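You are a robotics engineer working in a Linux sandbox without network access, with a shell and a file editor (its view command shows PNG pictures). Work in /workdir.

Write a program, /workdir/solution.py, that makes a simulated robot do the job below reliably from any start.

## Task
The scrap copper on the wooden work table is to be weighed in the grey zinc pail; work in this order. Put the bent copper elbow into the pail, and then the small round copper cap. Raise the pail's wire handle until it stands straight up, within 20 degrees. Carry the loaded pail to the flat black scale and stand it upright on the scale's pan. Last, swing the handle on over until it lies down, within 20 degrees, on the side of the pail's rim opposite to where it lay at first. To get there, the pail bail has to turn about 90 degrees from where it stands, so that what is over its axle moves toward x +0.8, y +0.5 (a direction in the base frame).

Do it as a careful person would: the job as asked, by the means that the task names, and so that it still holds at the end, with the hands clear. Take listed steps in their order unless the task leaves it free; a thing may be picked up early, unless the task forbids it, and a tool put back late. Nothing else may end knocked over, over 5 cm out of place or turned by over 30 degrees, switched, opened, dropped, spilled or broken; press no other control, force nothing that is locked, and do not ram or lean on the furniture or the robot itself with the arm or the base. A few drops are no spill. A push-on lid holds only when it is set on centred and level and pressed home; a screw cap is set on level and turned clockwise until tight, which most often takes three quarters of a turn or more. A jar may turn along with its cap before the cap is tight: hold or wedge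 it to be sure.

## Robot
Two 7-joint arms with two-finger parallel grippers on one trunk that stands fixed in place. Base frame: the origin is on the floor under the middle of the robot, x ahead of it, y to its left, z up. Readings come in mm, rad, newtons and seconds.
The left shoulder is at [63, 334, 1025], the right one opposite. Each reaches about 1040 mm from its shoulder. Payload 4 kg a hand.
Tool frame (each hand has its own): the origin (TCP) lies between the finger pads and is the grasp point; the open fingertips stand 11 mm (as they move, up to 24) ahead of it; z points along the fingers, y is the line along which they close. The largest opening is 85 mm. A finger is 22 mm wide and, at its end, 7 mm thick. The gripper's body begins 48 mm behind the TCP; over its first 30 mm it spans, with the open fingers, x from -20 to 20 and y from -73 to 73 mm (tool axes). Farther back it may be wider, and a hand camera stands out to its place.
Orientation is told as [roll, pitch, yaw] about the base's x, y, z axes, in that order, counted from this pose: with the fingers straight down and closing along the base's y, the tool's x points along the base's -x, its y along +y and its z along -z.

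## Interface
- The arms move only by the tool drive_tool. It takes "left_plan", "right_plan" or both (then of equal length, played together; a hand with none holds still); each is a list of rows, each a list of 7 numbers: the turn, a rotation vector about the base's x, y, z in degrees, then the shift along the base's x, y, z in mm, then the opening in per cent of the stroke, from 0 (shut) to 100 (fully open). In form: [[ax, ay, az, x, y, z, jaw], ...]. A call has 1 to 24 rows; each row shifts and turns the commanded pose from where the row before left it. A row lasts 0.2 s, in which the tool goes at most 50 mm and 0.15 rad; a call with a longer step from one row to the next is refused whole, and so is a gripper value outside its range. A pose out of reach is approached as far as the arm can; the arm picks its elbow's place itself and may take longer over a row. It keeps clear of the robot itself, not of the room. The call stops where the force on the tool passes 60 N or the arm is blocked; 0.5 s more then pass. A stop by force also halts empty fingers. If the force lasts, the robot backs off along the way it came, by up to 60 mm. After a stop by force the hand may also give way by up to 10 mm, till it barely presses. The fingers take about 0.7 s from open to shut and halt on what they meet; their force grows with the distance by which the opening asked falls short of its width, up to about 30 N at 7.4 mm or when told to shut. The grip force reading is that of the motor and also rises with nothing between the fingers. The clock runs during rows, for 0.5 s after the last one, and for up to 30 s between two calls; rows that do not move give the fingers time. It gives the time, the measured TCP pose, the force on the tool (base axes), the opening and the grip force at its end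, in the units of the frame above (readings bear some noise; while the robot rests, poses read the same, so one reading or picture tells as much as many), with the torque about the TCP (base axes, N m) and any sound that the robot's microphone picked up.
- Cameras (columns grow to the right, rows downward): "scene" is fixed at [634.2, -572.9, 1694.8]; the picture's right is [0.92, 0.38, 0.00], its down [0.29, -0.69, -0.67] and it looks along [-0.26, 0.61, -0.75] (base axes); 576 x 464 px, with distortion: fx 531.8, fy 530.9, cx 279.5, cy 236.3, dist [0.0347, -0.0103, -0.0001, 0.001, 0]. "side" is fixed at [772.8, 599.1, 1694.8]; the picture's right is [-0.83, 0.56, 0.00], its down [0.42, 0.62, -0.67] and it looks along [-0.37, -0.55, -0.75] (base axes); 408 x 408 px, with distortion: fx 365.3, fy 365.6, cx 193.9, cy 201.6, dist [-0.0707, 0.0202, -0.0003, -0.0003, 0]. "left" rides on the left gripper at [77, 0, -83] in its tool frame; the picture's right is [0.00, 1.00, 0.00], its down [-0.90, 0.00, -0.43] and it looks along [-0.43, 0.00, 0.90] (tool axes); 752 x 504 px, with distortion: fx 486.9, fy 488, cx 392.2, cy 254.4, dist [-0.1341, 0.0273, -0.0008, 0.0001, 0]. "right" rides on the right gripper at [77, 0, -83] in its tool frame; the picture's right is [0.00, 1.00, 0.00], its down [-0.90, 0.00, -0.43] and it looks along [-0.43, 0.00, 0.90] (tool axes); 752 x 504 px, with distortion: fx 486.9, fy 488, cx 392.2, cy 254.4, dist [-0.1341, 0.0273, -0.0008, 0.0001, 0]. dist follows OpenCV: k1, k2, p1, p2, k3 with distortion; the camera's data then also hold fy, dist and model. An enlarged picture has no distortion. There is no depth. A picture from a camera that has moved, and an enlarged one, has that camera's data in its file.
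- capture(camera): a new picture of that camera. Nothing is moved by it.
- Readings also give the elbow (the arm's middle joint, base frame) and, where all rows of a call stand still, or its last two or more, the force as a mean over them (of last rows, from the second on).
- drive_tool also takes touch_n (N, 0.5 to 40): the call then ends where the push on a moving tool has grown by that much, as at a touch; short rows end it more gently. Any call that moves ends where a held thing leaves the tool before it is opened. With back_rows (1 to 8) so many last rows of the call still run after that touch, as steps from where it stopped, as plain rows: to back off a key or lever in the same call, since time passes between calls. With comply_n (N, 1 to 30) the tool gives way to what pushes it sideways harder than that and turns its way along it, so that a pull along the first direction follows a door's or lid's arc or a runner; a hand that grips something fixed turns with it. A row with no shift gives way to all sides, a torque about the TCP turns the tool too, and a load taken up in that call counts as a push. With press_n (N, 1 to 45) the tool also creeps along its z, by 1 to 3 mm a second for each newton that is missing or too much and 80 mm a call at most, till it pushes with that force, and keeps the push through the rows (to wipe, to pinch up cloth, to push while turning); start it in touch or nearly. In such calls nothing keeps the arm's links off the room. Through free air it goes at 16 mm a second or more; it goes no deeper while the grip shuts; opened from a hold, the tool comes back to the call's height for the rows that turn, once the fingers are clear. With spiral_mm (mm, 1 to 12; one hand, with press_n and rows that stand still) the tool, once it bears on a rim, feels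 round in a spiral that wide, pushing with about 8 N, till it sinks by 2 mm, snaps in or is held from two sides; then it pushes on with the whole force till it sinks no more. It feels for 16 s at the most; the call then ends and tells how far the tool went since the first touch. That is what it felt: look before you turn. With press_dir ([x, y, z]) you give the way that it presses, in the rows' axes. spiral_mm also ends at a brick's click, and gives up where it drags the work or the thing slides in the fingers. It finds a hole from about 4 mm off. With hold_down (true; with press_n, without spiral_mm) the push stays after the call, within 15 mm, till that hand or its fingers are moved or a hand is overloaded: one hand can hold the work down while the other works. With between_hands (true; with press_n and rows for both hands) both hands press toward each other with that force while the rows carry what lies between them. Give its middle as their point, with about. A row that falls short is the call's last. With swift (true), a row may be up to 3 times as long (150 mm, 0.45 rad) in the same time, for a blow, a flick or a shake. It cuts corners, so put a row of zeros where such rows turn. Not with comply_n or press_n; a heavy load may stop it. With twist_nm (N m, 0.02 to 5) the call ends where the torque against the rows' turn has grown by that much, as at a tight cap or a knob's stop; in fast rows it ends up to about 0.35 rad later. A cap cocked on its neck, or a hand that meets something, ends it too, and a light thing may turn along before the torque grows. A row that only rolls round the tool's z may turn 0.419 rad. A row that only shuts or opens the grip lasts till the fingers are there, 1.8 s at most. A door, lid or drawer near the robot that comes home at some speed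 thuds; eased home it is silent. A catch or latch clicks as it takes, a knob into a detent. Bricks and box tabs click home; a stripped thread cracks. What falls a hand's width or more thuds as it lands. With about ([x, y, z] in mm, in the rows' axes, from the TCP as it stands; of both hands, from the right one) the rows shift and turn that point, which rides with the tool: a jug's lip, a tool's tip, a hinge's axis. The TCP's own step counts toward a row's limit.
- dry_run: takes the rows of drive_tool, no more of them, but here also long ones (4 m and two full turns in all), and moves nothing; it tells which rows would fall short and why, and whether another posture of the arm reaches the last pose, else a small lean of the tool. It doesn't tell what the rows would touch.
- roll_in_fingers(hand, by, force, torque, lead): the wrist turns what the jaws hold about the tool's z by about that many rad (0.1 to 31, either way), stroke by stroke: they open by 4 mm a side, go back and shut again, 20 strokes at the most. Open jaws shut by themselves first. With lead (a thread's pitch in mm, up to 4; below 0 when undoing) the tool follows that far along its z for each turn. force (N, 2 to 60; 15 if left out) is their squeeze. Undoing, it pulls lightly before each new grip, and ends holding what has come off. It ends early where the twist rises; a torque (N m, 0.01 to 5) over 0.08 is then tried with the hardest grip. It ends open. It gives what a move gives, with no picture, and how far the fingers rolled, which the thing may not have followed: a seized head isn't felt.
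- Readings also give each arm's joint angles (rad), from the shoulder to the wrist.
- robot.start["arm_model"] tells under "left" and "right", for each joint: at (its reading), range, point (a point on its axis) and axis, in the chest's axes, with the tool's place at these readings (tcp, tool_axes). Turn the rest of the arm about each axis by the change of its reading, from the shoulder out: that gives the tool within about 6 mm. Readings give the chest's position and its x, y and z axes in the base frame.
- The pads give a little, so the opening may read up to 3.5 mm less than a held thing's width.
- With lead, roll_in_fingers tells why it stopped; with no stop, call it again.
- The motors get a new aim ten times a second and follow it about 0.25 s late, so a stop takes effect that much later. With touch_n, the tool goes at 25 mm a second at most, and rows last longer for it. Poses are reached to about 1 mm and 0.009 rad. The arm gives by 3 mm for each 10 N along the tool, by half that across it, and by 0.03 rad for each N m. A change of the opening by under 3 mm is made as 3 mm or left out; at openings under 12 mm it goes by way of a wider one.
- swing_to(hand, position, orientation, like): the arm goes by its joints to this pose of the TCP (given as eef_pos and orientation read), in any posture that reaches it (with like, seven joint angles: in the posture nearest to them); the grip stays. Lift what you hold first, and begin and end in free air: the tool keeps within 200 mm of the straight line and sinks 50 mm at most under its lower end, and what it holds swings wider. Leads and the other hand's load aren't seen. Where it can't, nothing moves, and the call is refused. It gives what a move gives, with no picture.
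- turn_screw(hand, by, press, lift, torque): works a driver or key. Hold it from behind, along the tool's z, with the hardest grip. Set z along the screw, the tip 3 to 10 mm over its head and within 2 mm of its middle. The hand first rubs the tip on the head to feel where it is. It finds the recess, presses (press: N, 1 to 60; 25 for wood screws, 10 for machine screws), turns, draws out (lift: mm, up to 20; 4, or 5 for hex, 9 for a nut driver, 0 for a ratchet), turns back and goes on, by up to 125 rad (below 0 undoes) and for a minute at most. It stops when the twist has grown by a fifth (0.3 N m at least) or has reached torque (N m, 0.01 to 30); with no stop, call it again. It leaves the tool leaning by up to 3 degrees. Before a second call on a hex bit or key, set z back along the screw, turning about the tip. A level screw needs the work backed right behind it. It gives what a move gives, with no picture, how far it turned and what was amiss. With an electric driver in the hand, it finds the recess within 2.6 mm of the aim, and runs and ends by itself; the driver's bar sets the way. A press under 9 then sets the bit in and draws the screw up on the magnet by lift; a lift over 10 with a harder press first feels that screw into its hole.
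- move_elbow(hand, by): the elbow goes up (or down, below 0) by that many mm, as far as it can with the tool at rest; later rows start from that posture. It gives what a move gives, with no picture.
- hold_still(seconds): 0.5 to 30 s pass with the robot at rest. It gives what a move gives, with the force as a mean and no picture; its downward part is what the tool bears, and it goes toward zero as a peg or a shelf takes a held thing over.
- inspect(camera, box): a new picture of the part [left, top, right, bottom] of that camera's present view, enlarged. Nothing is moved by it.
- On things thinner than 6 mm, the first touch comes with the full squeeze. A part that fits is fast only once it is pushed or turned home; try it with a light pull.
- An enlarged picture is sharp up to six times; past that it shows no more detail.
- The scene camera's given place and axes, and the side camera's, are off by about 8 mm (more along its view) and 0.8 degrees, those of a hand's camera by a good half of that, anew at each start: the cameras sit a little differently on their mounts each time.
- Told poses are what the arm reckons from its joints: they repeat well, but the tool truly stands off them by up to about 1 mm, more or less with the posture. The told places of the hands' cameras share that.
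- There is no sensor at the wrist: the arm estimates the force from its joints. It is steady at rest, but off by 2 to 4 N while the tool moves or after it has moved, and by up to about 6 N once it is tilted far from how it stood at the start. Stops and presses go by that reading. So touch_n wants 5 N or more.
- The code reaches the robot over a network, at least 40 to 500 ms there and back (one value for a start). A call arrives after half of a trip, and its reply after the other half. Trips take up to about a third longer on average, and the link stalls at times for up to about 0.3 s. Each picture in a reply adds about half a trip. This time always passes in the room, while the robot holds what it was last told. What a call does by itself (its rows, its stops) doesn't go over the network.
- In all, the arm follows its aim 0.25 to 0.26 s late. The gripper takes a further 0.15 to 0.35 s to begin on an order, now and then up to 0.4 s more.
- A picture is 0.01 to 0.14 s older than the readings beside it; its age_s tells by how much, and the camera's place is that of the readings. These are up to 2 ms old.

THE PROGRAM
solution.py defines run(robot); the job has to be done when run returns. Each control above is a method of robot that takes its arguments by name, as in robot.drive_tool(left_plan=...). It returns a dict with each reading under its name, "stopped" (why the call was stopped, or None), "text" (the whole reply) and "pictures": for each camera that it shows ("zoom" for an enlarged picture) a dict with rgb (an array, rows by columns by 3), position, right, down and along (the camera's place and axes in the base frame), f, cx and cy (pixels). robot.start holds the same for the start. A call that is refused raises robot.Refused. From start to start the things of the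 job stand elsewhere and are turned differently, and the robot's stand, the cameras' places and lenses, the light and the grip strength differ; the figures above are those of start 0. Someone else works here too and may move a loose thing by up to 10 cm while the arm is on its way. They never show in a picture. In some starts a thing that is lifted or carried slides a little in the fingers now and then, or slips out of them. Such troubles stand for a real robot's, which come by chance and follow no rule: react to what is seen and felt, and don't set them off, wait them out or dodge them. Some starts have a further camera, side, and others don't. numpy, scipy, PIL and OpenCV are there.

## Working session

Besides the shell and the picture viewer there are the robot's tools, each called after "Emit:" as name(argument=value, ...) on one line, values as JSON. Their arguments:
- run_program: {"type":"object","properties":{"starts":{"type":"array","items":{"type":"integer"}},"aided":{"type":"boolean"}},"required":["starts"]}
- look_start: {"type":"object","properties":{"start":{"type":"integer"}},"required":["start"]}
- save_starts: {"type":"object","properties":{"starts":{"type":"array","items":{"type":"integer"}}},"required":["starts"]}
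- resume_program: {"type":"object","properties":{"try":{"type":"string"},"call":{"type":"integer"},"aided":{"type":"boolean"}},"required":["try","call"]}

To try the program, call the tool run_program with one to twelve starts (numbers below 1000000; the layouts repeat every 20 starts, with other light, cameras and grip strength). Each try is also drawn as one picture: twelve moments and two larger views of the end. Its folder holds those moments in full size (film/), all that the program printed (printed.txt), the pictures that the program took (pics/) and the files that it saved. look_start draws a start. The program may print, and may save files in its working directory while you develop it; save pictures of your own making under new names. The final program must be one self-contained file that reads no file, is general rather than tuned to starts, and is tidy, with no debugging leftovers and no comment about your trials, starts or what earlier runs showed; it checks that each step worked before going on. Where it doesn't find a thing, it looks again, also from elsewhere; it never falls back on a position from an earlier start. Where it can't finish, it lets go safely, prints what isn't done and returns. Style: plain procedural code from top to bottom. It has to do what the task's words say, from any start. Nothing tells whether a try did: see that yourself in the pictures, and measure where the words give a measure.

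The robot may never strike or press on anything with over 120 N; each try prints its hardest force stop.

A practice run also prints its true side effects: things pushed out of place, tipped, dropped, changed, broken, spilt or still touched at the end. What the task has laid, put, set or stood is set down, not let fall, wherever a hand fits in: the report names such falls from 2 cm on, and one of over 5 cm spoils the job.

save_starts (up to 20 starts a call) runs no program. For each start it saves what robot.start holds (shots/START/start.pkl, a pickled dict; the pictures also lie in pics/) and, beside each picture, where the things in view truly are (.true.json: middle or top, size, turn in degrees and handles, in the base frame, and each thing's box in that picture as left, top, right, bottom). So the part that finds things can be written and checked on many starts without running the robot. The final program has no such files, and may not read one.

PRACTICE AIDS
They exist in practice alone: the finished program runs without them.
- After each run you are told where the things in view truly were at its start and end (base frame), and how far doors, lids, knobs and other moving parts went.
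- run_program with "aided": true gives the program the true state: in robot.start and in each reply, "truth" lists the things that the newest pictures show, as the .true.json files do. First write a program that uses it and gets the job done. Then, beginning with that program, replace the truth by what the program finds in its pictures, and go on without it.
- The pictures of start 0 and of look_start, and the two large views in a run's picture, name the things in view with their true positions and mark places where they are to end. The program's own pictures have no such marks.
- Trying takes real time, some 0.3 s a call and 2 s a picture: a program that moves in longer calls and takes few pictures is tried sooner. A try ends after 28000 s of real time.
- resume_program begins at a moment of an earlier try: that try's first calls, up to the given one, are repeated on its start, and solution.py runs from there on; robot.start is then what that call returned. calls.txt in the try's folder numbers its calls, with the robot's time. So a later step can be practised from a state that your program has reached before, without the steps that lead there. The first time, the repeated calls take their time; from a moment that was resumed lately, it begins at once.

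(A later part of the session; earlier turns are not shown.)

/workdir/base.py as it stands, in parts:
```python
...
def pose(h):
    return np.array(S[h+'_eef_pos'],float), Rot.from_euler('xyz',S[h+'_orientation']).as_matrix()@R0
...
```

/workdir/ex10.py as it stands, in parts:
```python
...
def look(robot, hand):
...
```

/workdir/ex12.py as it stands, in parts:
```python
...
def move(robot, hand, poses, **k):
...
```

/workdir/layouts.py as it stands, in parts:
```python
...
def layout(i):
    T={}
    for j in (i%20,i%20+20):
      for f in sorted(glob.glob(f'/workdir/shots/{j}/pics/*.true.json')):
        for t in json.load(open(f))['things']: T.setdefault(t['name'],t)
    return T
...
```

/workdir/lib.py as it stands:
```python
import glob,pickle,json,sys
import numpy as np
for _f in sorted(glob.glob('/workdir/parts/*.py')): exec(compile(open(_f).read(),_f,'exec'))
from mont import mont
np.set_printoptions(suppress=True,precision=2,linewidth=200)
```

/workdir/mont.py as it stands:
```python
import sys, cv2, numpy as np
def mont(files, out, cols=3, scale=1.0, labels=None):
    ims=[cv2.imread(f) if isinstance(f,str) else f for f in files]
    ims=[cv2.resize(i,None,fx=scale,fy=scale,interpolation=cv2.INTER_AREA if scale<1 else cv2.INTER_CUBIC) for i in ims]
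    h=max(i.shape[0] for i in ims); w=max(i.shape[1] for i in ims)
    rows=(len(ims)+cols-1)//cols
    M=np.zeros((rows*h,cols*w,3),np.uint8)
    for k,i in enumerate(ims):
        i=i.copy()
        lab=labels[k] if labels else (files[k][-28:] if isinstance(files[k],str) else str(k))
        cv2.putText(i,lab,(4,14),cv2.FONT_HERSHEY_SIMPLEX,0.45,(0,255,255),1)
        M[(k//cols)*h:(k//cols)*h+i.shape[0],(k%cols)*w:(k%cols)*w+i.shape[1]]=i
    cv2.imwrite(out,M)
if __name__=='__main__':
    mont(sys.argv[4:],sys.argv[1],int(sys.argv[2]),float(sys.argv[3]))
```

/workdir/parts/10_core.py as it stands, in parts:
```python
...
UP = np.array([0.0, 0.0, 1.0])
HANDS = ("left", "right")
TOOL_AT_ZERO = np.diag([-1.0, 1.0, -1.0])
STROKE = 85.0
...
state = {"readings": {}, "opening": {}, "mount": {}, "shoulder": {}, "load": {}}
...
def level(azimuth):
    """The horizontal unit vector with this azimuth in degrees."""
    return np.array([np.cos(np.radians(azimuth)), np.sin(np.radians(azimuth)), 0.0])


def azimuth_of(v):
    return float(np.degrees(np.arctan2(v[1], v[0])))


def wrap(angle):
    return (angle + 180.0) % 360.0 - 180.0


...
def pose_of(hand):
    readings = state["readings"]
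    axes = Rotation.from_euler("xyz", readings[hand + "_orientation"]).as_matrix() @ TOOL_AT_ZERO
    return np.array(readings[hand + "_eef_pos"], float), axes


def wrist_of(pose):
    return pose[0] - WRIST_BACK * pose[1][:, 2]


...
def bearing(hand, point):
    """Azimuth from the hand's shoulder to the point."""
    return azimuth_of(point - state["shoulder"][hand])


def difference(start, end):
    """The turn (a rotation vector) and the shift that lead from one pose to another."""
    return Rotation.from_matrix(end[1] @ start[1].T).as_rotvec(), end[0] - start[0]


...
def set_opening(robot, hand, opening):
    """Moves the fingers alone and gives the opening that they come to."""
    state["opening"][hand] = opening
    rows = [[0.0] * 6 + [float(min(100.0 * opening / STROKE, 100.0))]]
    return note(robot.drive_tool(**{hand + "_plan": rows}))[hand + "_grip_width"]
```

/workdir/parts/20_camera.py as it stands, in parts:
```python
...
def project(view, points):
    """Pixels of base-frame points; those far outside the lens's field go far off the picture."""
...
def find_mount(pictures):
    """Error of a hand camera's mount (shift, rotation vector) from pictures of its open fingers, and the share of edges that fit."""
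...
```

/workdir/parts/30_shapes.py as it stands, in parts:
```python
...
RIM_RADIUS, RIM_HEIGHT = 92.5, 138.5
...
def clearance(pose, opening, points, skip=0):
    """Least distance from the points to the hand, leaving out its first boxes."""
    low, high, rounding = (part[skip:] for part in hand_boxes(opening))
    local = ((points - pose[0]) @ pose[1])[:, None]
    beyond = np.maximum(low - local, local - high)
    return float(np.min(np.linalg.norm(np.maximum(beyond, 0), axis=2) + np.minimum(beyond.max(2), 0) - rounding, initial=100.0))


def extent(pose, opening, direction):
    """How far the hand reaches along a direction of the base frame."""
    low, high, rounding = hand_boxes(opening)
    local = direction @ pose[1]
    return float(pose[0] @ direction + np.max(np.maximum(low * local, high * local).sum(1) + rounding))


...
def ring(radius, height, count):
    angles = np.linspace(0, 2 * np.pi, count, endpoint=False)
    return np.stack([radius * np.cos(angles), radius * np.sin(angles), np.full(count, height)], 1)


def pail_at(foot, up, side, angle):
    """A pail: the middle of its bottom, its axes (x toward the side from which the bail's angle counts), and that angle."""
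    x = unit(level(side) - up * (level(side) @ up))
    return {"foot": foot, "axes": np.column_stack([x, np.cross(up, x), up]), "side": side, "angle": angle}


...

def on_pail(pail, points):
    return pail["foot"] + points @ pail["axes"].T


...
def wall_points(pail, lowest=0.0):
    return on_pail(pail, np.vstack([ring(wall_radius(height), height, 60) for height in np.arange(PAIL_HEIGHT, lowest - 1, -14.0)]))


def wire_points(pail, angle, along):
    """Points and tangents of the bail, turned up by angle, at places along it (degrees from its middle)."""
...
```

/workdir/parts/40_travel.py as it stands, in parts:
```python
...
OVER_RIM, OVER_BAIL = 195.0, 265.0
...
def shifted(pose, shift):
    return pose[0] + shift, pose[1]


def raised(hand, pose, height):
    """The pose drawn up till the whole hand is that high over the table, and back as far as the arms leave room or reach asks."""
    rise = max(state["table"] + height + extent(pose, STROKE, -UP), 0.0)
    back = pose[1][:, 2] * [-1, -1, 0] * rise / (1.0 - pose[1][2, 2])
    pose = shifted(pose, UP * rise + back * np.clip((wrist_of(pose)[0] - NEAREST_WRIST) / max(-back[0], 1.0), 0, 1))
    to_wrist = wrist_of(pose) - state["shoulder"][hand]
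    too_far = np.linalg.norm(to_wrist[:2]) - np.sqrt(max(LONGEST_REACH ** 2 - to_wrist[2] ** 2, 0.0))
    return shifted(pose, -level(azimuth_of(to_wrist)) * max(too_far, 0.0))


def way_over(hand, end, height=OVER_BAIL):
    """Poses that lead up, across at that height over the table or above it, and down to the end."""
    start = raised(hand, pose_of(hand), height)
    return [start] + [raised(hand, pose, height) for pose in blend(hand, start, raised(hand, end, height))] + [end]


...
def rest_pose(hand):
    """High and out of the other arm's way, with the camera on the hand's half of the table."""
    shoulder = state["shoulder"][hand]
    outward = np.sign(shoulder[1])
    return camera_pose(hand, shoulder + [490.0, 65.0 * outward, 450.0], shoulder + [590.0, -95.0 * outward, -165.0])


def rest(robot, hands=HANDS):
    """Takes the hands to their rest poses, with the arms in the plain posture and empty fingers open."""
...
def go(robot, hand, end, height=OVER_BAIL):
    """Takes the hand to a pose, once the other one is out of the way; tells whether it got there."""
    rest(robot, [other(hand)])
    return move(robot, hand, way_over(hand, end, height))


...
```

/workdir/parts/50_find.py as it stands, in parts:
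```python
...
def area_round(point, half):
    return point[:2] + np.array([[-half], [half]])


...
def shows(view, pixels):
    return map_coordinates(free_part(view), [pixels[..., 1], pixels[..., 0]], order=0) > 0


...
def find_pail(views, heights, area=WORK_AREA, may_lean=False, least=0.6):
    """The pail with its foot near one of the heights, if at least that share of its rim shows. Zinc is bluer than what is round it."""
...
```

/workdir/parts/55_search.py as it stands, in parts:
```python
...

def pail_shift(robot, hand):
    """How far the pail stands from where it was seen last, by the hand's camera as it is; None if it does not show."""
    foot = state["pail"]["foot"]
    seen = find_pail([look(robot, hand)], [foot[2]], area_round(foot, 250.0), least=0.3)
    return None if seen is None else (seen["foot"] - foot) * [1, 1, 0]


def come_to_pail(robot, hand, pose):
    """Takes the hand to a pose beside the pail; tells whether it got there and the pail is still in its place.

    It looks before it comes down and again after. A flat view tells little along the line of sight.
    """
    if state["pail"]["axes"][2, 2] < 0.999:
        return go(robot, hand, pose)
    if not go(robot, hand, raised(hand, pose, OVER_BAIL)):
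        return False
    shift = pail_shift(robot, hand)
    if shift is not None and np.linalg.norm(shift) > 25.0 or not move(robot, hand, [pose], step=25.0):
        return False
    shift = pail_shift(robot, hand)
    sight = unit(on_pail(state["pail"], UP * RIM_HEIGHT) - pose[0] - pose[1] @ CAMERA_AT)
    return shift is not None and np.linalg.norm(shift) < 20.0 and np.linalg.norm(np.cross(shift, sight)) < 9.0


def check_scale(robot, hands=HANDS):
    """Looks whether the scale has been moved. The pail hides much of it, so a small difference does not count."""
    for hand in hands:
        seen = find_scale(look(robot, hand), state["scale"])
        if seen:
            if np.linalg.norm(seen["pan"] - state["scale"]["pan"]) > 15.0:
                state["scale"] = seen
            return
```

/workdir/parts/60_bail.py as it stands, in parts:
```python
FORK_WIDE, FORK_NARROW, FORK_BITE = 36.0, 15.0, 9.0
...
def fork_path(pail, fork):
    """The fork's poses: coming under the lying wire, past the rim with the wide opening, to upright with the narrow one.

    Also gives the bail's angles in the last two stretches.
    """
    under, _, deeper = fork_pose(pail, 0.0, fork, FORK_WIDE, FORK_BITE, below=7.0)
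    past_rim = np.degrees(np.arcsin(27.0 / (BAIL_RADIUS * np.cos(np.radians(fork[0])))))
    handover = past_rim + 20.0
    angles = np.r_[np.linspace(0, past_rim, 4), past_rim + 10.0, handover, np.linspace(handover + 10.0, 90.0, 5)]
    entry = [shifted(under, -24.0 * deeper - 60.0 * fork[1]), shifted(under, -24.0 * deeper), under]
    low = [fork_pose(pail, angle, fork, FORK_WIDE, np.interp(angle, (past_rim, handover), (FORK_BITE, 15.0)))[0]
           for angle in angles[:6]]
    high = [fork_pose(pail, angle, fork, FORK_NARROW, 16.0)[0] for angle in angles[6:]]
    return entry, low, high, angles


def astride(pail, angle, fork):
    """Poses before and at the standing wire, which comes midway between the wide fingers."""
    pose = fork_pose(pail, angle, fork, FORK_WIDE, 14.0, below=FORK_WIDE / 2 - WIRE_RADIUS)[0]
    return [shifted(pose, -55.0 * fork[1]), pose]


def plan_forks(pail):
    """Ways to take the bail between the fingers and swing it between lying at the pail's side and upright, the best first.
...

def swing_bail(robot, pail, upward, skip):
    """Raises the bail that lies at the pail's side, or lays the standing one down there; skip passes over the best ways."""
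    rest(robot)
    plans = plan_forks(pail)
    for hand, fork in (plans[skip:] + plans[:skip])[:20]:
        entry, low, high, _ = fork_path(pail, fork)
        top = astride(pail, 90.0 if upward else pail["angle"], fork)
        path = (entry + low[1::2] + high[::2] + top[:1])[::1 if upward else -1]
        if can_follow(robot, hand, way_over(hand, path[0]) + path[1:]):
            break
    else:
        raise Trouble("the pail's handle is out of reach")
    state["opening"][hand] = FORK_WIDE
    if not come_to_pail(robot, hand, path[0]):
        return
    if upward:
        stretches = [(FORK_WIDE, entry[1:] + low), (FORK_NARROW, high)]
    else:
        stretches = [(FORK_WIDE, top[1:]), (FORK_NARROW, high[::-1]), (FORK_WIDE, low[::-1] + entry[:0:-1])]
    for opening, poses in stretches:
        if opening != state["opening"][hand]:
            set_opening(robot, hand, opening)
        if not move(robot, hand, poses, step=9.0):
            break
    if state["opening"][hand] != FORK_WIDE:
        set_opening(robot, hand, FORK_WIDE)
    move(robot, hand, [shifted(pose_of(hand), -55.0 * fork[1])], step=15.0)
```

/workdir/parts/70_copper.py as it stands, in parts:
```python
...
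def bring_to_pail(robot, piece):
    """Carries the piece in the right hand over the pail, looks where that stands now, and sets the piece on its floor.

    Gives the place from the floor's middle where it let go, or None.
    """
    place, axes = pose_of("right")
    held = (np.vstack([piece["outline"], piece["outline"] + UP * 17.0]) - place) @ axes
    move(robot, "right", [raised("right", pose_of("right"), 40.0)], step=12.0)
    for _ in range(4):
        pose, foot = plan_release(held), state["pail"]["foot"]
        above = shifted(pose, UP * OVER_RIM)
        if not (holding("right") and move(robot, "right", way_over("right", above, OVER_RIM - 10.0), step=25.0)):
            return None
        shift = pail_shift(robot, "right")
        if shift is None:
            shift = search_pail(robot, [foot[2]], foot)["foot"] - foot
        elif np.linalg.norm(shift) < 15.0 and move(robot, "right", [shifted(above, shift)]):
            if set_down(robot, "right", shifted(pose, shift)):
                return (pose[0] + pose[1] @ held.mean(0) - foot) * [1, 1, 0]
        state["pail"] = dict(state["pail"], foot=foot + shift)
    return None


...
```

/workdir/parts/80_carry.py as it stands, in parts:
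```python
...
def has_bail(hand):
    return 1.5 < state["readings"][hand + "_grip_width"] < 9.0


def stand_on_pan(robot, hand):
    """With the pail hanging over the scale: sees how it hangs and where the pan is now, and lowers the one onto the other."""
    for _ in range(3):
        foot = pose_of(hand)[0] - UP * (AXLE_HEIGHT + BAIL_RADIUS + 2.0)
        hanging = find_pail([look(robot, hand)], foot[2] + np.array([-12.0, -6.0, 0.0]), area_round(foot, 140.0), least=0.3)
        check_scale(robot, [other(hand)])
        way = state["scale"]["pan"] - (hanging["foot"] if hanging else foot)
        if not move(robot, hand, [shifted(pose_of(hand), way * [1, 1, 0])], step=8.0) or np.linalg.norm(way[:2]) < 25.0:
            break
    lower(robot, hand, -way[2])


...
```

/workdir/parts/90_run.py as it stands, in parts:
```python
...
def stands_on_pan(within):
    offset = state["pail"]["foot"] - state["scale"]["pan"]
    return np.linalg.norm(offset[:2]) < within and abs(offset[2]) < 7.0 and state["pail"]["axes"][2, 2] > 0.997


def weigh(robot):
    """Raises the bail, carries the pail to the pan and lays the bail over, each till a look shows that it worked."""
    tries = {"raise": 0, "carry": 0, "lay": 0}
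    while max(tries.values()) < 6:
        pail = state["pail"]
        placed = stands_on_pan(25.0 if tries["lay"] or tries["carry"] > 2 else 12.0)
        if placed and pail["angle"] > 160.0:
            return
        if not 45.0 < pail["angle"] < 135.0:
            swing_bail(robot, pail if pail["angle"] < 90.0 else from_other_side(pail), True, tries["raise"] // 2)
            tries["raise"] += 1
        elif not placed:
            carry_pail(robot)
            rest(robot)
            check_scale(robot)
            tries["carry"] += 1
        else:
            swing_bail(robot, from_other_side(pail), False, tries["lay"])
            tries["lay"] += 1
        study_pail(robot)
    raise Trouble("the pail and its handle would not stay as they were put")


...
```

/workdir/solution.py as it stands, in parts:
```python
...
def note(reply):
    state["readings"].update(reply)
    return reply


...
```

```bash
cd /workdir && python - <<'EOF'
import re
def sub(f,a,b):
    s=open(f).read(); assert s.count(a)==1,(f,a,s.count(a)); open(f,'w').write(s.replace(a,b))
s=open('parts/55_search.py').read()
i=s.index('def come_to_pail'); j=s.index('def check_scale')
s=s[:i]+'''def come_to_pail(robot, hand, pose):
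    """Takes the hand to a pose beside the pail, unless a look from above shows that the pail was moved. Tells whether it got there."""
    if not go(robot, hand, raised(hand, pose, OVER_BAIL)):
        return False
    shift = pail_shift(robot, hand) if upright(state["pail"]) else np.zeros(3)
    return shift is not None and np.linalg.norm(shift) < 12.0 and move(robot, hand, [pose], step=25.0)


'''+s[j:]
open('parts/55_search.py','w').write(s)
sub('parts/30_shapes.py','''def on_pail(pail, points):''','''def upright(pail):
    return pail["axes"][2, 2] > np.cos(np.radians(3.0))


def on_pail(pail, points):''')
sub('parts/90_run.py',' and state["pail"]["axes"][2, 2] > 0.997',' and upright(state["pail"])')
sub('parts/90_run.py','True, tries["raise"] // 2)','True, tries["raise"])')
sub('parts/60_bail.py','''def swing_bail(robot, pail, upward, skip):
    """Raises the bail that lies at the pail's side, or lays the standing one down there; skip passes over the best ways."""
    rest(robot)
    plans = plan_forks(pail)
''','''def swing_bail(robot, pail, upward, failures):
    """Raises the bail that lies at the pail's side, or lays the standing one down there. After failures it takes other ways."""
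    rest(robot)
    plans, skip = plan_forks(pail), failures ** 2 // 3
''')
sub('parts/80_carry.py','''    for _ in range(3):
        foot =''','''    for _ in range(3):
        if not has_bail(hand):
            return
        foot =''')
EOF
cat > fk5.py <<'EOF'
from forks import *
from layouts import layout
state['table']=860.
def dense(poses):
    out=[poses[0]]
    for p in poses[1:]:
        a=out[-1]; sp,sh=difference(a,p); n=int(max(1,np.linalg.norm(sh)//15,np.linalg.norm(sp)//0.1))
        out+=[(a[0]+s*sh,Rotation.from_rotvec(s*sp).as_matrix()@a[1]) for s in np.arange(1,n+1)/n]
    return out
def at(hand,pose):
    state['readings'][hand+'_eef_pos']=pose[0]; state['readings'][hand+'_orientation']=Rotation.from_matrix(pose[1]@TOOL_AT_ZERO).as_euler('xyz')
for i in map(int,sys.argv[1:]):
    T=layout(i); b=T['pail bail']; side=azimuth_of(np.array(b['handles'][0])-b['pivot'])
    sc=T.get('kitchen scale',{'centre':[670,-30,0] if i==8 else [670,20,0]})['centre']; pan=np.array([sc[0]+18,sc[1],878.]); o=np.r_[pan[:2]-[638,20],0]
    obs={'dryer':np.vstack([ring(150,h,120) for h in range(860,1231,10)])+o+[780,420,0],
         'jug':np.vstack([ring(r,970,40) for r in (25,45,68)])+o+[712,207,0],
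         'pipes':np.array([[815,y,z] for y in range(-600,-100,15) for z in range(1080,1500,15)])+o}
    p=pail_at(np.r_[T['zinc pail']['centre'][:2],860.],UP,side,0.); q=pail_at(pan,UP,wrap(side+180),90.)
    s=f'{i}:'
    for pail,up in ((p,1),(q,0)):
        worst={k:100 for k in obs}
        for n,(hand,fork) in enumerate(plan_forks(pail)[:4]):
            entry,low,high,_=fork_path(pail,fork); path=(entry+low+high+astride(pail,90.,fork)[:1])[::1 if up else -1]
            at(hand,rest_pose(hand)); a=way_over(hand,path[0]); at(hand,path[-1]); D=dense([rest_pose(hand)]+a+path+way_over(hand,rest_pose(hand)))
            c={k:min(clearance(d,36,P) for d in D[::2]) for k,P in obs.items()}
            if n==0: s+=f" | {hand[0]} "+' '.join(f'{k} {v:.0f}' for k,v in c.items() if v<60)
            worst={k:min(worst[k],c[k]) for k in obs}
        s+=' (4 best: '+' '.join(f'{k} {v:.0f}' for k,v in worst.items() if v<40)+')'
    print(s,flush=True)
EOF
(python fk5.py 0 1 2 3 4 5 6 7 8 9 > /tmp/f1.txt & python fk5.py 10 11 12 13 14 15 16 17 18 19 > /tmp/f2.txt; wait); cat /tmp/f1.txt /tmp/f2.txt
```

```text
0: | r  (4 best: ) | l dryer -3 jug 21 (4 best: dryer -7 jug -1)
1: | r  (4 best: ) | r  (4 best: )
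2: | r  (4 best: ) | r  (4 best: )
3: | l dryer 44 jug 48 (4 best: dryer 39) | r  (4 best: )
4: | r  (4 best: ) | l dryer 8 jug 18 (4 best: dryer -9 jug -3)
5: | r  (4 best: ) | r  (4 best: )
6: | l  (4 best: ) | r  (4 best: )
7: | r  (4 best: ) | r  (4 best: )
8: | r  (4 best: ) | l jug 58 (4 best: )
9: | r  (4 best: ) | r  (4 best: )
10: | r  (4 best: ) | r  (4 best: )
11: | l  (4 best: ) | r  (4 best: )
12: | r  (4 best: ) | r  (4 best: )
13: | r  (4 best: ) | r  (4 best: dryer -15 jug -1)
14: | r  (4 best: ) | r  (4 best: )
15: | r  (4 best: ) | l dryer 5 jug 18 (4 best: dryer -11 jug -3)
16: | r  (4 best: ) | r  (4 best: )
17: | r  (4 best: ) | r  (4 best: )
18: | r  (4 best: ) | r  (4 best: )
19: | r  (4 best: ) | r  (4 best: )
```

```bash
cd /workdir && cat > fk6.py <<'EOF'
import sys; args=sys.argv[1:]; sys.argv=sys.argv[:1]
from fk5 import *
pan=np.array([638.,20,878])
dry=np.vstack([ring(141,h,160) for h in range(860,1216,8)])+[780,420,0]
for side in map(float,args):
    pail=pail_at(pan,UP,side,90.)
    for hand,fork in plan_forks(pail)[:4]:
        entry,low,high,_=fork_path(pail,fork); path=(entry+low+high+astride(pail,90.,fork)[:1])[::-1]
        at(hand,rest_pose(hand)); a=way_over(hand,path[0]); at(hand,path[-1]); b=way_over(hand,rest_pose(hand))
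        s=f"{side} {hand} {fork[0]} az {azimuth_of(fork[1]):.0f} tilt {np.degrees(np.arccos(-fork[1][2])):.0f} f{fork[2]}"
        for name,D in (('in',dense([rest_pose(hand)]+a)),('fork',dense(path)),('out',dense(path[-1:]+b))):
            c=[clearance(d,36,dry) for d in D]; k=int(np.argmin(c)); s+=f" | {name} {c[k]:.0f} at {np.round(D[k][0])}"
        print(s)
EOF
python fk6.py 32 15 0
```

```text
32.0 left 45.0 az -60 tilt 65 f1 | in 100 at [ 531.  360. 1371.] | fork 7 at [ 634.  191. 1058.] | out 5 at [ 617.  220. 1112.]
32.0 left 56.25 az -60 tilt 65 f1 | in 100 at [ 531.  360. 1371.] | fork 20 at [ 614.  193. 1056.] | out 19 at [ 609.  201. 1070.]
32.0 left 45.0 az -60 tilt 78 f1 | in 100 at [ 531.  360. 1371.] | fork -1 at [ 632.  201. 1036.] | out -1 at [ 627.  209. 1048.]
32.0 left 56.25 az -60 tilt 78 f1 | in 100 at [ 531.  360. 1371.] | fork 17 at [ 618.  190. 1032.] | out 17 at [ 611.  203. 1035.]
15.0 left 56.25 az -60 tilt 78 f1 | in 92 at [ 548.  235. 1197.] | fork -4 at [ 642.  196. 1037.] | out -5 at [ 637.  204. 1049.]
15.0 left 56.25 az -60 tilt 65 f1 | in 90 at [ 561.  219. 1196.] | fork 3 at [ 650.  173. 1053.] | out 2 at [ 618.  228. 1138.]
15.0 left 45.0 az -60 tilt 78 f1 | in 94 at [ 552.  229. 1209.] | fork -9 at [ 661.  187. 1039.] | out -12 at [ 647.  212. 1074.]
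15.0 left 45.0 az -60 tilt 65 f1 | in 95 at [ 566.  208. 1204.] | fork -3 at [ 661.  175. 1061.] | out -5 at [ 643.  206. 1118.]
0.0 right -56.25 az 60 tilt 78 f-1 | in 100 at [ 531. -360. 1371.] | fork 100 at [ 606. -111. 1077.] | out 100 at [ 665. -141. 1040.]
0.0 left 56.25 az -60 tilt 78 f1 | in 77 at [ 571.  212. 1163.] | fork -10 at [ 665.  181. 1040.] | out -11 at [ 635.  234. 1115.]
0.0 right -56.25 az 60 tilt 65 f-1 | in 100 at [ 531. -360. 1371.] | fork 100 at [ 609. -108. 1086.] | out 100 at [ 664. -129. 1062.]
0.0 left 56.25 az -60 tilt 65 f1 | in 76 at [ 578.  214. 1188.] | fork -2 at [ 664.  169. 1062.] | out -4 at [ 647.  199. 1117.]
```

```bash
cd /workdir && python - <<'EOF'
def sub(f,a,b):
    s=open(f).read(); assert s.count(a)==1,(f,a,s.count(a)); open(f,'w').write(s.replace(a,b))
sub('parts/40_travel.py','''    """The pose drawn up till the whole hand is that high over the table, and back as far as the arms leave room or reach asks."""
    rise = max(state["table"] + height + extent(pose, STROKE, -UP), 0.0)
    back = pose[1][:, 2] * [-1, -1, 0] * rise / (1.0 - pose[1][2, 2])
''','''    """The pose drawn up till the whole hand is that high over the table, and back toward its shoulder the more it leans."""
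    rise = max(state["table"] + height + extent(pose, STROKE, -UP), 0.0)
    away = level(bearing(hand, wrist_of(pose)))
    back = -away * max(pose[1][:, 2] @ away, 0.0) * rise / (1.0 - pose[1][2, 2])
''')
sub('parts/60_bail.py','entry = [shifted(under, -24.0 * deeper - 60.0 * fork[1]),','entry = [shifted(under, -24.0 * deeper - 15.0 * fork[1]),')
sub('parts/60_bail.py','''        stretches = [(FORK_WIDE, entry[1:] + low), (FORK_NARROW, high)]
    else:
        stretches = [(FORK_WIDE, top[1:]), (FORK_NARROW, high[::-1]), (FORK_WIDE, low[::-1] + entry[:0:-1])]
    for opening, poses in stretches:
        if opening != state["opening"][hand]:
            set_opening(robot, hand, opening)
        if not move(robot, hand, poses, step=9.0):
            break
    if state["opening"][hand] != FORK_WIDE:
        set_opening(robot, hand, FORK_WIDE)
    move(robot, hand, [shifted(pose_of(hand), -55.0 * fork[1])], step=15.0)
''','''        stretches = [(FORK_WIDE, entry[1:] + low), (FORK_NARROW, high), (FORK_WIDE, [shifted(high[-1], -55.0 * fork[1])])]
    else:
        stretches = [(FORK_WIDE, top[1:]), (FORK_NARROW, high[::-1]), (FORK_WIDE, (entry + low)[::-1])]
    for opening, poses in stretches:
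        if opening != state["opening"][hand]:
            set_opening(robot, hand, opening)
        if not move(robot, hand, poses, step=9.0):
            set_opening(robot, hand, FORK_WIDE)
            move(robot, hand, [shifted(pose_of(hand), -40.0 * fork[1])], step=9.0)
            return
''')
EOF
python fk6.py 32 15 8 0; (python fk4.py 0 1 2 3 4 5 6 7 8 9 > /tmp/f1.txt & python fk4.py 10 11 12 13 14 15 16 17 18 19 > /tmp/f2.txt; wait); cat /tmp/f1.txt /tmp/f2.txt | awk '{print $1,$2,$4,$5,$7,$9,"vis",$14,"|",$17,$18,$20,$22,"vis",$27,"| carry",$NF}'
```

```text
32.0 left 45.0 az -60 tilt 65 f1 | in 100 at [ 531.  360. 1371.] | fork 10 at [ 654.  155. 1039.] | out 10 at [ 654.  155. 1039.]
32.0 left 56.25 az -60 tilt 65 f1 | in 100 at [ 531.  360. 1371.] | fork 26 at [ 634.  158. 1037.] | out 26 at [ 634.  158. 1037.]
32.0 left 45.0 az -60 tilt 78 f1 | in 100 at [ 531.  360. 1371.] | fork 5 at [ 654.  163. 1026.] | out 5 at [ 654.  163. 1026.]
32.0 left 56.25 az -60 tilt 78 f1 | in 100 at [ 531.  360. 1371.] | fork 19 at [ 633.  164. 1025.] | out 19 at [ 633.  164. 1025.]
15.0 left 56.25 az -60 tilt 78 f1 | in 100 at [ 531.  360. 1371.] | fork 3 at [ 664.  158. 1027.] | out 3 at [ 664.  158. 1027.]
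15.0 left 56.25 az -60 tilt 65 f1 | in 100 at [ 531.  360. 1371.] | fork 6 at [ 664.  149. 1040.] | out 6 at [ 664.  149. 1040.]
15.0 left 45.0 az -60 tilt 78 f1 | in 100 at [ 531.  360. 1371.] | fork -6 at [ 683.  149. 1029.] | out -6 at [ 683.  149. 1029.]
15.0 left 45.0 az -60 tilt 65 f1 | in 100 at [ 531.  360. 1371.] | fork 3 at [ 681.  140. 1042.] | out 3 at [ 681.  140. 1042.]
8.0 left 56.25 az -60 tilt 78 f1 | in 94 at [ 595.  151. 1076.] | fork -4 at [ 675.  152. 1028.] | out -4 at [ 675.  152. 1028.]
8.0 left 56.25 az -60 tilt 65 f1 | in 96 at [ 598.  148. 1086.] | fork 4 at [ 674.  143. 1041.] | out 4 at [ 674.  143. 1041.]
8.0 left 45.0 az -60 tilt 78 f1 | in 100 at [ 531.  360. 1371.] | fork -7 at [ 693.  140. 1031.] | out -7 at [ 693.  140. 1031.]
8.0 left 56.25 az -60 tilt 55 f1 | in 95 at [ 574.  198. 1204.] | fork 18 at [ 674.  135. 1048.] | out 18 at [ 674.  135. 1048.]
0.0 right -56.25 az 60 tilt 78 f-1 | in 100 at [ 531. -360. 1371.] | fork 100 at [ 606. -111. 1077.] | out 100 at [ 687. -103. 1030.]
0.0 left 56.25 az -60 tilt 78 f1 | in 87 at [ 606.  151. 1077.] | fork -5 at [ 687.  143. 1030.] | out -5 at [ 687.  143. 1030.]
0.0 right -56.25 az 60 tilt 65 f-1 | in 100 at [ 531. -360. 1371.] | fork 100 at [ 609. -108. 1086.] | out 100 at [ 685.  -93. 1043.]
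0.0 left 56.25 az -60 tilt 65 f1 | in 88 at [ 609.  148. 1086.] | fork 7 at [ 685.  133. 1043.] | out 7 at [ 685.  133. 1043.]
0 -148: r 0.0 45 45 vis 0.63 | l 45.0 -60 65 vis 0.79 | carry 0.68
1 103: r 22.5 -45 45 vis 0.91 | r -22.5 60 55 vis 0.82 | carry 0.78
2 97: r 22.5 -45 55 vis 0.86 | r -22.5 45 55 vis 0.86 | carry 0.78
3 9: l 56.25 -60 78 vis 0.84 | r 0.0 0 45 vis 0.78 | carry 0.68
4 -150: r 0.0 30 45 vis 0.75 | l 56.25 -60 65 vis 0.82 | carry 0.57
5 -5: r -56.25 75 78 vis 0.28 | r 0.0 0 45 vis 0.82 | carry 0.78
6 19: l 56.25 -60 78 vis 1.00 | r 0.0 15 45 vis 0.76 | carry 0.74
7 163: r 0.0 -15 45 vis 0.76 | r -56.25 60 78 vis 0.62 | carry 0.78
8 -92: r -22.5 45 55 vis 0.86 | l 22.5 -45 55 vis 0.85 | carry 0.69
9 -12: r -56.25 75 78 vis 0.35 | r 0.0 0 45 vis 0.88 | carry 0.62
10 87: r 22.5 -45 65 vis 0.63 | r -22.5 45 55 vis 0.84 | carry 0.69
11 41: l 45.0 -60 65 vis 0.83 | r 0.0 30 45 vis 0.88 | carry 0.56
12 69: r 22.5 -45 55 vis 0.83 | r -22.5 30 55 vis 0.85 | carry 0.65
13 178: r 0.0 -15 45 vis 0.72 | r -56.25 60 78 vis 0.72 | carry 0.62
14 -12: r -56.25 75 65 vis 0.46 | r 0.0 -15 45 vis 0.77 | carry 0.62
15 -152: r 0.0 15 45 vis 1.00 | l 56.25 -60 65 vis 0.81 | carry 0.57
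16 -64: r -22.5 60 55 vis 0.83 | r 22.5 -15 55 vis 0.82 | carry 0.79
17 153: r 0.0 -15 45 vis 0.89 | r -56.25 60 65 vis 0.82 | carry 0.63
18 164: r 0.0 -15 45 vis 0.76 | r -56.25 60 78 vis 0.61 | carry 0.54
19 122: r 22.5 -30 45 vis 0.93 | r -22.5 60 65 vis 0.82 | carry 0.67
```

```bash
cd /workdir && python - <<'EOF'
def sub(f,a,b):
    s=open(f).read(); assert s.count(a)==1,(f,a,s.count(a)); open(f,'w').write(s.replace(a,b))
sub('parts/60_bail.py','entry = [shifted(under, -24.0 * deeper - 15.0 * fork[1]), shifted(under, -24.0 * deeper), under]','entry = [shifted(under, UP * 35.0 - 19.0 * deeper), shifted(under, -19.0 * deeper), under]')
s=open('parts/55_search.py').read()
i=s.index('def pail_shift'); j=s.index('def check_scale')
s=s[:i]+'''def pail_shift(view):
    """How far the pail stands from where it was seen last; None if the view does not show it."""
    foot = state["pail"]["foot"]
    seen = find_pail([view], [foot[2]], area_round(foot, 250.0), least=0.3)
    return None if seen is None else (seen["foot"] - foot) * [1, 1, 0]


def come_to_pail(robot, hand, pose):
    """Takes the hand to a pose at the pail, unless a look from above shows that this was moved. Tells whether it got there."""
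    if not go(robot, hand, raised(hand, pose, OVER_BAIL)):
        return False
    view, rim = look(robot, hand), on_pail(state["pail"], ring(RIM_RADIUS, RIM_HEIGHT, 60))
    if upright(state["pail"]) and shows(view, project(view, rim)).mean() > 0.48:
        shift = pail_shift(view)
        if shift is None or np.linalg.norm(shift) > 12.0:
            return False
    return move(robot, hand, [pose], step=25.0)


'''+s[j:]
open('parts/55_search.py','w').write(s)
sub('parts/70_copper.py','shift = pail_shift(robot, "right")','shift = pail_shift(look(robot, "right"))')
EOF
cat > fk7.py <<'EOF'
import sys; args=sys.argv[1:]; sys.argv=sys.argv[:1]
from fk5 import *
dry=np.vstack([ring(141,h,160) for h in range(860,1216,8)])+[780,420,0]
rng=np.random.default_rng(int(args[0]))
for side in range(-180+int(args[0]),180,20):
  s=f'{side}:'
  for foot,up in ((np.array([rng.uniform(530,720),rng.uniform(-265,-170),860]),1),(np.array([638.,20,878]),0)):
    pail=pail_at(foot,UP,side,0. if up else 90.); P=plan_forks(pail)
    if not P: s+=' NONE'; continue
    hand,fork=P[0]
    entry,low,high,_=fork_path(pail,fork); top=astride(pail,90.,fork); back=shifted(high[-1],-55*fork[1])
    body=np.vstack([wall_points(pail),on_pail(pail,ring(91,139,300))]); W=lambda a:wire_points(pail,a,np.arange(-90.,90,1))[0]
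    lowp=dense([raised(hand,entry[0],OVER_BAIL),entry[0],entry[1]]); e=back if up else top[0]; hip=dense([raised(hand,e,OVER_BAIL),e])
    s+=f" | {hand[0]} {fork[0]} az {azimuth_of(fork[1]):.0f} t{np.degrees(np.arccos(-fork[1][2])):.0f} body {min(clearance(d,36,body) for d in lowp+hip):.0f} wire {min(clearance(d,36,W(0.)) for d in lowp)-2.2:.0f} {min(clearance(d,36,W(90.)) for d in hip)-2.2:.0f}"
    c=min(clearance(d,36,dry) for d in lowp+hip+low+high)
    if c<40: s+=f' dryer {c:.0f}'
  print(s,flush=True)
EOF
(python fk7.py 8 > /tmp/f1.txt & python fk7.py 18 > /tmp/f2.txt; wait); cat /tmp/f1.txt /tmp/f2.txt | sort -n
```

```text
-172: | r -22.5 az -15 t45 body 12 wire 12 40 | r 0.0 az 0 t45 body 12 wire 12 43
-162: | r -22.5 az -15 t45 body 13 wire 12 41 | r 0.0 az 15 t45 body 12 wire 12 43
-152: | r 0.0 az 45 t45 body 13 wire 12 40 | r 0.0 az 15 t45 body 13 wire 12 43
-142: | r 0.0 az 45 t45 body 12 wire 12 41 | r 0.0 az 30 t45 body 12 wire 12 43
-132: | r -22.5 az 15 t45 body 13 wire 12 41 | r 0.0 az 30 t45 body 12 wire 12 42
-122: | r -22.5 az 30 t45 body 13 wire 12 41 | r -22.5 az 30 t45 body 13 wire 12 43
-112: | r -22.5 az 30 t45 body 12 wire 12 41 | r -22.5 az 30 t55 body 14 wire 12 42
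-102: | r -22.5 az 45 t45 body 13 wire 12 41 | r -22.5 az 45 t45 body 13 wire 12 43
-92: | r -22.5 az 45 t55 body 14 wire 12 39 | r -22.5 az 45 t55 body 14 wire 12 42
-82: | r -22.5 az 45 t55 body 13 wire 12 39 | r -22.5 az 45 t55 body 13 wire 12 41
-72: | r -22.5 az 60 t55 body 14 wire 12 39 | r -22.5 az 60 t55 body 14 wire 12 41
-62: | r -22.5 az 60 t55 body 13 wire 12 38 | r -22.5 az 60 t55 body 13 wire 12 40
-52: | r -45.0 az 60 t55 body 14 wire 11 41 | r -45.0 az 60 t55 body 14 wire 11 43
-42: | r -45.0 az 60 t55 body 14 wire 11 41 | r -45.0 az 60 t55 body 14 wire 11 43
-32: | r -45.0 az 60 t65 body 15 wire 11 40 | r -45.0 az 60 t65 body 15 wire 11 42
-22: | r -56.25 az 60 t78 body 16 wire 11 37 | r -56.25 az 60 t78 body 16 wire 11 39
-12: | r -56.25 az 75 t78 body 16 wire 11 37 | r -56.25 az 60 t78 body 16 wire 11 40
-2: | r -56.25 az 75 t78 body 16 wire 11 37 | r -56.25 az 60 t78 body 16 wire 11 40
8: | l 56.25 az -60 t78 body 16 wire 11 37 | l 56.25 az -60 t78 body 16 wire 11 40 dryer 2
18: | l 56.25 az -60 t78 body 16 wire 11 37 | l 56.25 az -60 t78 body 16 wire 11 39 dryer 11
28: | l 56.25 az -60 t65 body 15 wire 11 40 | l 56.25 az -60 t65 body 15 wire 11 42 dryer 24
38: | l 45.0 az -60 t65 body 15 wire 11 40 | l 45.0 az -60 t65 body 15 wire 11 42 dryer 21
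48: | r 45.0 az -45 t65 body 15 wire 11 40 | l 45.0 az -60 t55 body 14 wire 11 43 dryer 38
58: | r 45.0 az -45 t55 body 14 wire 11 41 | l 22.5 az -60 t65 body 15 wire 12 37 dryer 18
68: | r 22.5 az -45 t55 body 13 wire 12 37 | l 22.5 az -60 t55 body 13 wire 12 41 dryer 34
78: | r 22.5 az -45 t55 body 13 wire 12 38 | l 22.5 az -60 t55 body 14 wire 12 42
88: | r 22.5 az -45 t55 body 14 wire 12 39 | l 22.5 az -45 t55 body 14 wire 12 41
98: | r 22.5 az -45 t55 body 14 wire 12 40 | r 22.5 az -15 t55 body 13 wire 12 40
108: | r 22.5 az -30 t55 body 14 wire 12 40 | r 22.5 az -15 t55 body 13 wire 12 40
118: | r 22.5 az -30 t45 body 13 wire 12 41 | r 22.5 az -15 t55 body 14 wire 12 41
128: | r 22.5 az -15 t55 body 14 wire 12 40 | r 22.5 az -15 t55 body 14 wire 12 42
138: | r 0.0 az -30 t45 body 13 wire 12 41 | r 22.5 az -15 t45 body 12 wire 12 43
148: | r 0.0 az -30 t45 body 12 wire 12 40 | r 22.5 az 0 t45 body 13 wire 12 43
158: | r 0.0 az -15 t45 body 12 wire 12 41 | r 0.0 az -15 t45 body 12 wire 12 43
168: | r 0.0 az -30 t45 body 12 wire 12 40 | r 0.0 az 0 t45 body 13 wire 12 43
178: | r 0.0 az -15 t45 body 13 wire 12 41 | r 0.0 az 0 t45 body 12 wire 12 43
```

```bash
cd /workdir; awk '$2>238 && $2<260' runs/025_start51/calls.txt; cat > ex13.py <<'EOF'

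def run(robot):
    note(robot.start); state['table']=860.; hand='left'
    state['shoulder']={'left':np.array([63,334,1025.]),'right':np.array([63,-334,1025.])}
    state['opening']={'left':0.0,'right':STROKE}
    def tell(tag,pic=False):
        r=robot.capture(camera='left'); T={t['name']:t for t in r['truth']}; p,A=pose_of(hand); b=T.get('pail bail',{})
        h=np.array(b['handles'][0]) if b else p
        print(tag,state['readings']['time'],np.round(p),T['zinc pail']['centre'],T['zinc pail'].get('tilt'),b.get('now'),'apex in tool',np.round((h-p)@A,1),state['readings']['left_grip_width'],state['readings']['left_grip_force'],state['readings']['stopped'])
    print(np.round(pose_of(hand)[1],2)); tell('start')
    p=pose_of(hand); lifted=shifted(p,UP*(1129-p[0][2]))
    move(robot,hand,[lifted],step=6.0); tell('lifted')
    for k in range(1,6):
        move(robot,hand,[(lifted[0]+k/5*(np.array([687,69,1128])-lifted[0]),p[1])],step=12.0); tell(k)
EOF
cat parts/*.py ex13.py > solution.py
```

```text
124 238.6 s drive_tool
125 238.7 s capture
126 240.8 s dry_run
127 245.2 s drive_tool
128 245.3 s capture
129 246.5 s drive_tool
130 246.6 s capture
131 248.5 s drive_tool
132 249.9 s drive_tool
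133 252.3 s drive_tool
134 254.9 s drive_tool
135 256.6 s drive_tool
136 258.0 s drive_tool
```

Emit:
resume_program(try="025_start51", call=132, aided=true)

```text
start 51: the program ran to its end; ended at 260 s after 13 calls; force stops 0; side effects: zinc pail was let fall 2 cm into its place; picture: runs/027_start51/film.png
truly, at the start (base frame, mm): copper elbow middle [634.0, 309.0, 869.0], turned -47.0 degrees; zinc pail middle [751.0, -158.0, 930.0], turned -49.0 degrees; pipe cap middle [599.0, 198.0, 867.0], turned -152.0 degrees; pail bail middle [797.0, -118.0, 986.0], turned to -0.0 degrees (shut 0.0, open 180.0); kitchen scale pan top [688.0, 70.0, 878.0], turned -90.0 degrees; kitchen scale tare button middle [584.0, 15.0, 879.0], slid to -0.0 (shut 0.0, open 2.0)
truly, at the end (base frame, mm): copper elbow middle [711.0, -76.0, 882.0], turned 1.0 degrees; zinc pail middle [706.0, -36.0, 945.0], turned -45.0 degrees; pipe cap middle [737.0, -66.0, 877.0], turned 134.0 degrees; pail bail middle [703.0, -67.0, 1058.0], turned to 93.6 degrees (shut 0.0, open 180.0); kitchen scale pan top [688.0, 70.0, 878.0], turned -90.0 degrees; kitchen scale middle [670.0, 70.0, 869.0], turned -90.0 degrees; kitchen scale tare button middle [584.0, 15.0, 879.0], slid to -0.0 (shut 0.0, open 2.0); drip jug middle [762.0, 257.0, 915.0], turned -160.0 degrees; filter flush valve middle [876.0, -154.0, 1210.0], turned to 0.0 degrees (shut 0.0, open 90.0); sample beaker middle [970.0, 190.0, 898.0], turned 180.0 degrees; water tester middle [973.0, 40.0, 868.0], turned 180.0 degrees; spin button middle [681.0, 430.0, 948.0], slid to -0.0 (shut 0.0, open 3.0); main water valve middle [876.0, -350.0, 1160.0], turned to 90.0 degrees (shut 0.0, open 90.0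); thread tape middle [560.0, 380.0, 867.0], turned 6.0 degrees; spin dryer plug middle [1046.0, 270.0, 995.0], turned -90.0 degrees; tester switch middle [1039.0, 40.0, 880.0], slid to 0.0 (shut 0.0, open 12.0)
truly, parts that move: pail bail turns from 0 (shut) to 180 (open) degrees: -0 at the start, -0 to 93.6 on the way, 93.6 at the end; kitchen scale tare button slides from 0 (shut) to 2 (open) mm: -0 at the start, -0 to -0 on the way, -0 at the end; spin button slides from 0 (shut) to 3 (open) mm: -0 at the start, -0 to -0 on the way, -0 at the end; spin dryer lid turns from 0 (shut) to 95 (open) degrees: -0 at the start, -0 to -0 on the way, -0 at the end; main water valve turns from 0 (shut) to 90 (open) degrees: 90 at the start, 90 to 90 on the way, 90 at the end; filter flush valve turns from 0 (shut) to 90 (open) degrees: 0 at the start, 0 to 0 on the way, 0 at the end; dehumidifier switch turns from 0 (shut) to 50 (open) degrees: -0 at the start, -0 to -0 on the way, -0 at the end; tester switch slides from 0 (shut) to 12 (open) mm: 0 at the start, 0 to 0 on the way, 0 at the end
[[ 0.37 -0.73  0.58]
 [-0.44 -0.69 -0.58]
 [ 0.82 -0.04 -0.57]]
start 249.9 [ 725.  -87. 1084.] [712.0, -102.0, 930.0] 0 77.6 apex in tool [-1.5 -1.7  2.8] 4.8 29.7 None
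lifted 252.3 [ 725.  -88. 1129.] [723.0, -92.0, 973.0] 1 88.6 apex in tool [-1.9 -1.8  2.7] 4.4 29.8 None
1 253.7 [ 717.  -56. 1129.] [715.0, -60.0, 973.0] 1 88.1 apex in tool [-1.4 -1.1  2.6] 4.4 29.2 None
2 255.1 [ 710.  -25. 1129.] [709.0, -29.0, 973.0] 1 88.7 apex in tool [-1.4 -1.4  3.3] 4.4 29.6 None
3 256.5 [ 703.    7. 1129.] [706.0, -36.0, 945.0] 14 93.6 apex in tool [ 6.1 60.9 68.7] 0.0 24.1 stopped in row 3 (left hand): the held thing left the tool; the commanded pose is now the measured one
4 258.1 [ 695.   38. 1128.] [706.0, -36.0, 945.0] 14 93.6 apex in tool [23.2 76.6 90.8] 0.0 24.0 None
5 259.5 [ 686.   69. 1128.] [706.0, -36.0, 945.0] 14 93.6 apex in tool [ 41.3  92.1 113.4] 0.0 23.6 None
```

```bash
cd /workdir && cat > share.py <<'EOF'
from lib import *
import cv2
for run in sys.argv[1:]:
    L=pickle.load(open(run+'/log.pkl','rb')); s=run[5:]
    for hand in HANDS:
        v=next(v for v in L if v['hand']==hand and v['opening']>80)
        p0=dict(v,rgb=cv2.imread(f'{run}/pics/000_{hand}.png')[:,:,::-1]); f=sorted(glob.glob(f'{run}/pics/*_{hand}.png'))[1]
        p1=dict(v,rgb=cv2.imread(f)[:,:,::-1]); m,sh=find_mount([p0,p1]); s+=f' {sh:.2f}'
    print(s,end='; ',flush=True)
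EOF
python share.py runs/023* runs/025*; echo; awk 'length>128 {print FILENAME": "FNR": "length}' parts/*.py; python -m pyflakes --version; python -m pycodestyle --version
```

```text
023_start30 0.92 0.95; 023_start31 0.93 0.98; 023_start32 0.89 0.91; 023_start33 0.97 0.90; 023_start34 0.88 0.92; 023_start35 0.99 0.93; 023_start36 0.92 0.95; 023_start37 0.88 0.90; 023_start38 0.98 0.74; 023_start39 0.95 0.93; 025_start46 0.95 0.92; 025_start47 0.90 0.98; 025_start48 0.96 0.95; 025_start49 0.91 0.92; 025_start50 0.93 0.97; 025_start51 0.98 0.95; 
parts/20_camera.py: 68: 133
parts/30_shapes.py: 92: 132
parts/40_travel.py: 75: 130
parts/50_find.py: 55: 132
parts/50_find.py: 104: 135
parts/50_find.py: 107: 133
parts/50_find.py: 204: 133
parts/50_find.py: 261: 130
parts/80_carry.py: 7: 142
parts/90_run.py: 67: 139
python3.13: No module named pyflakes
python3.13: No module named pycodestyle
```

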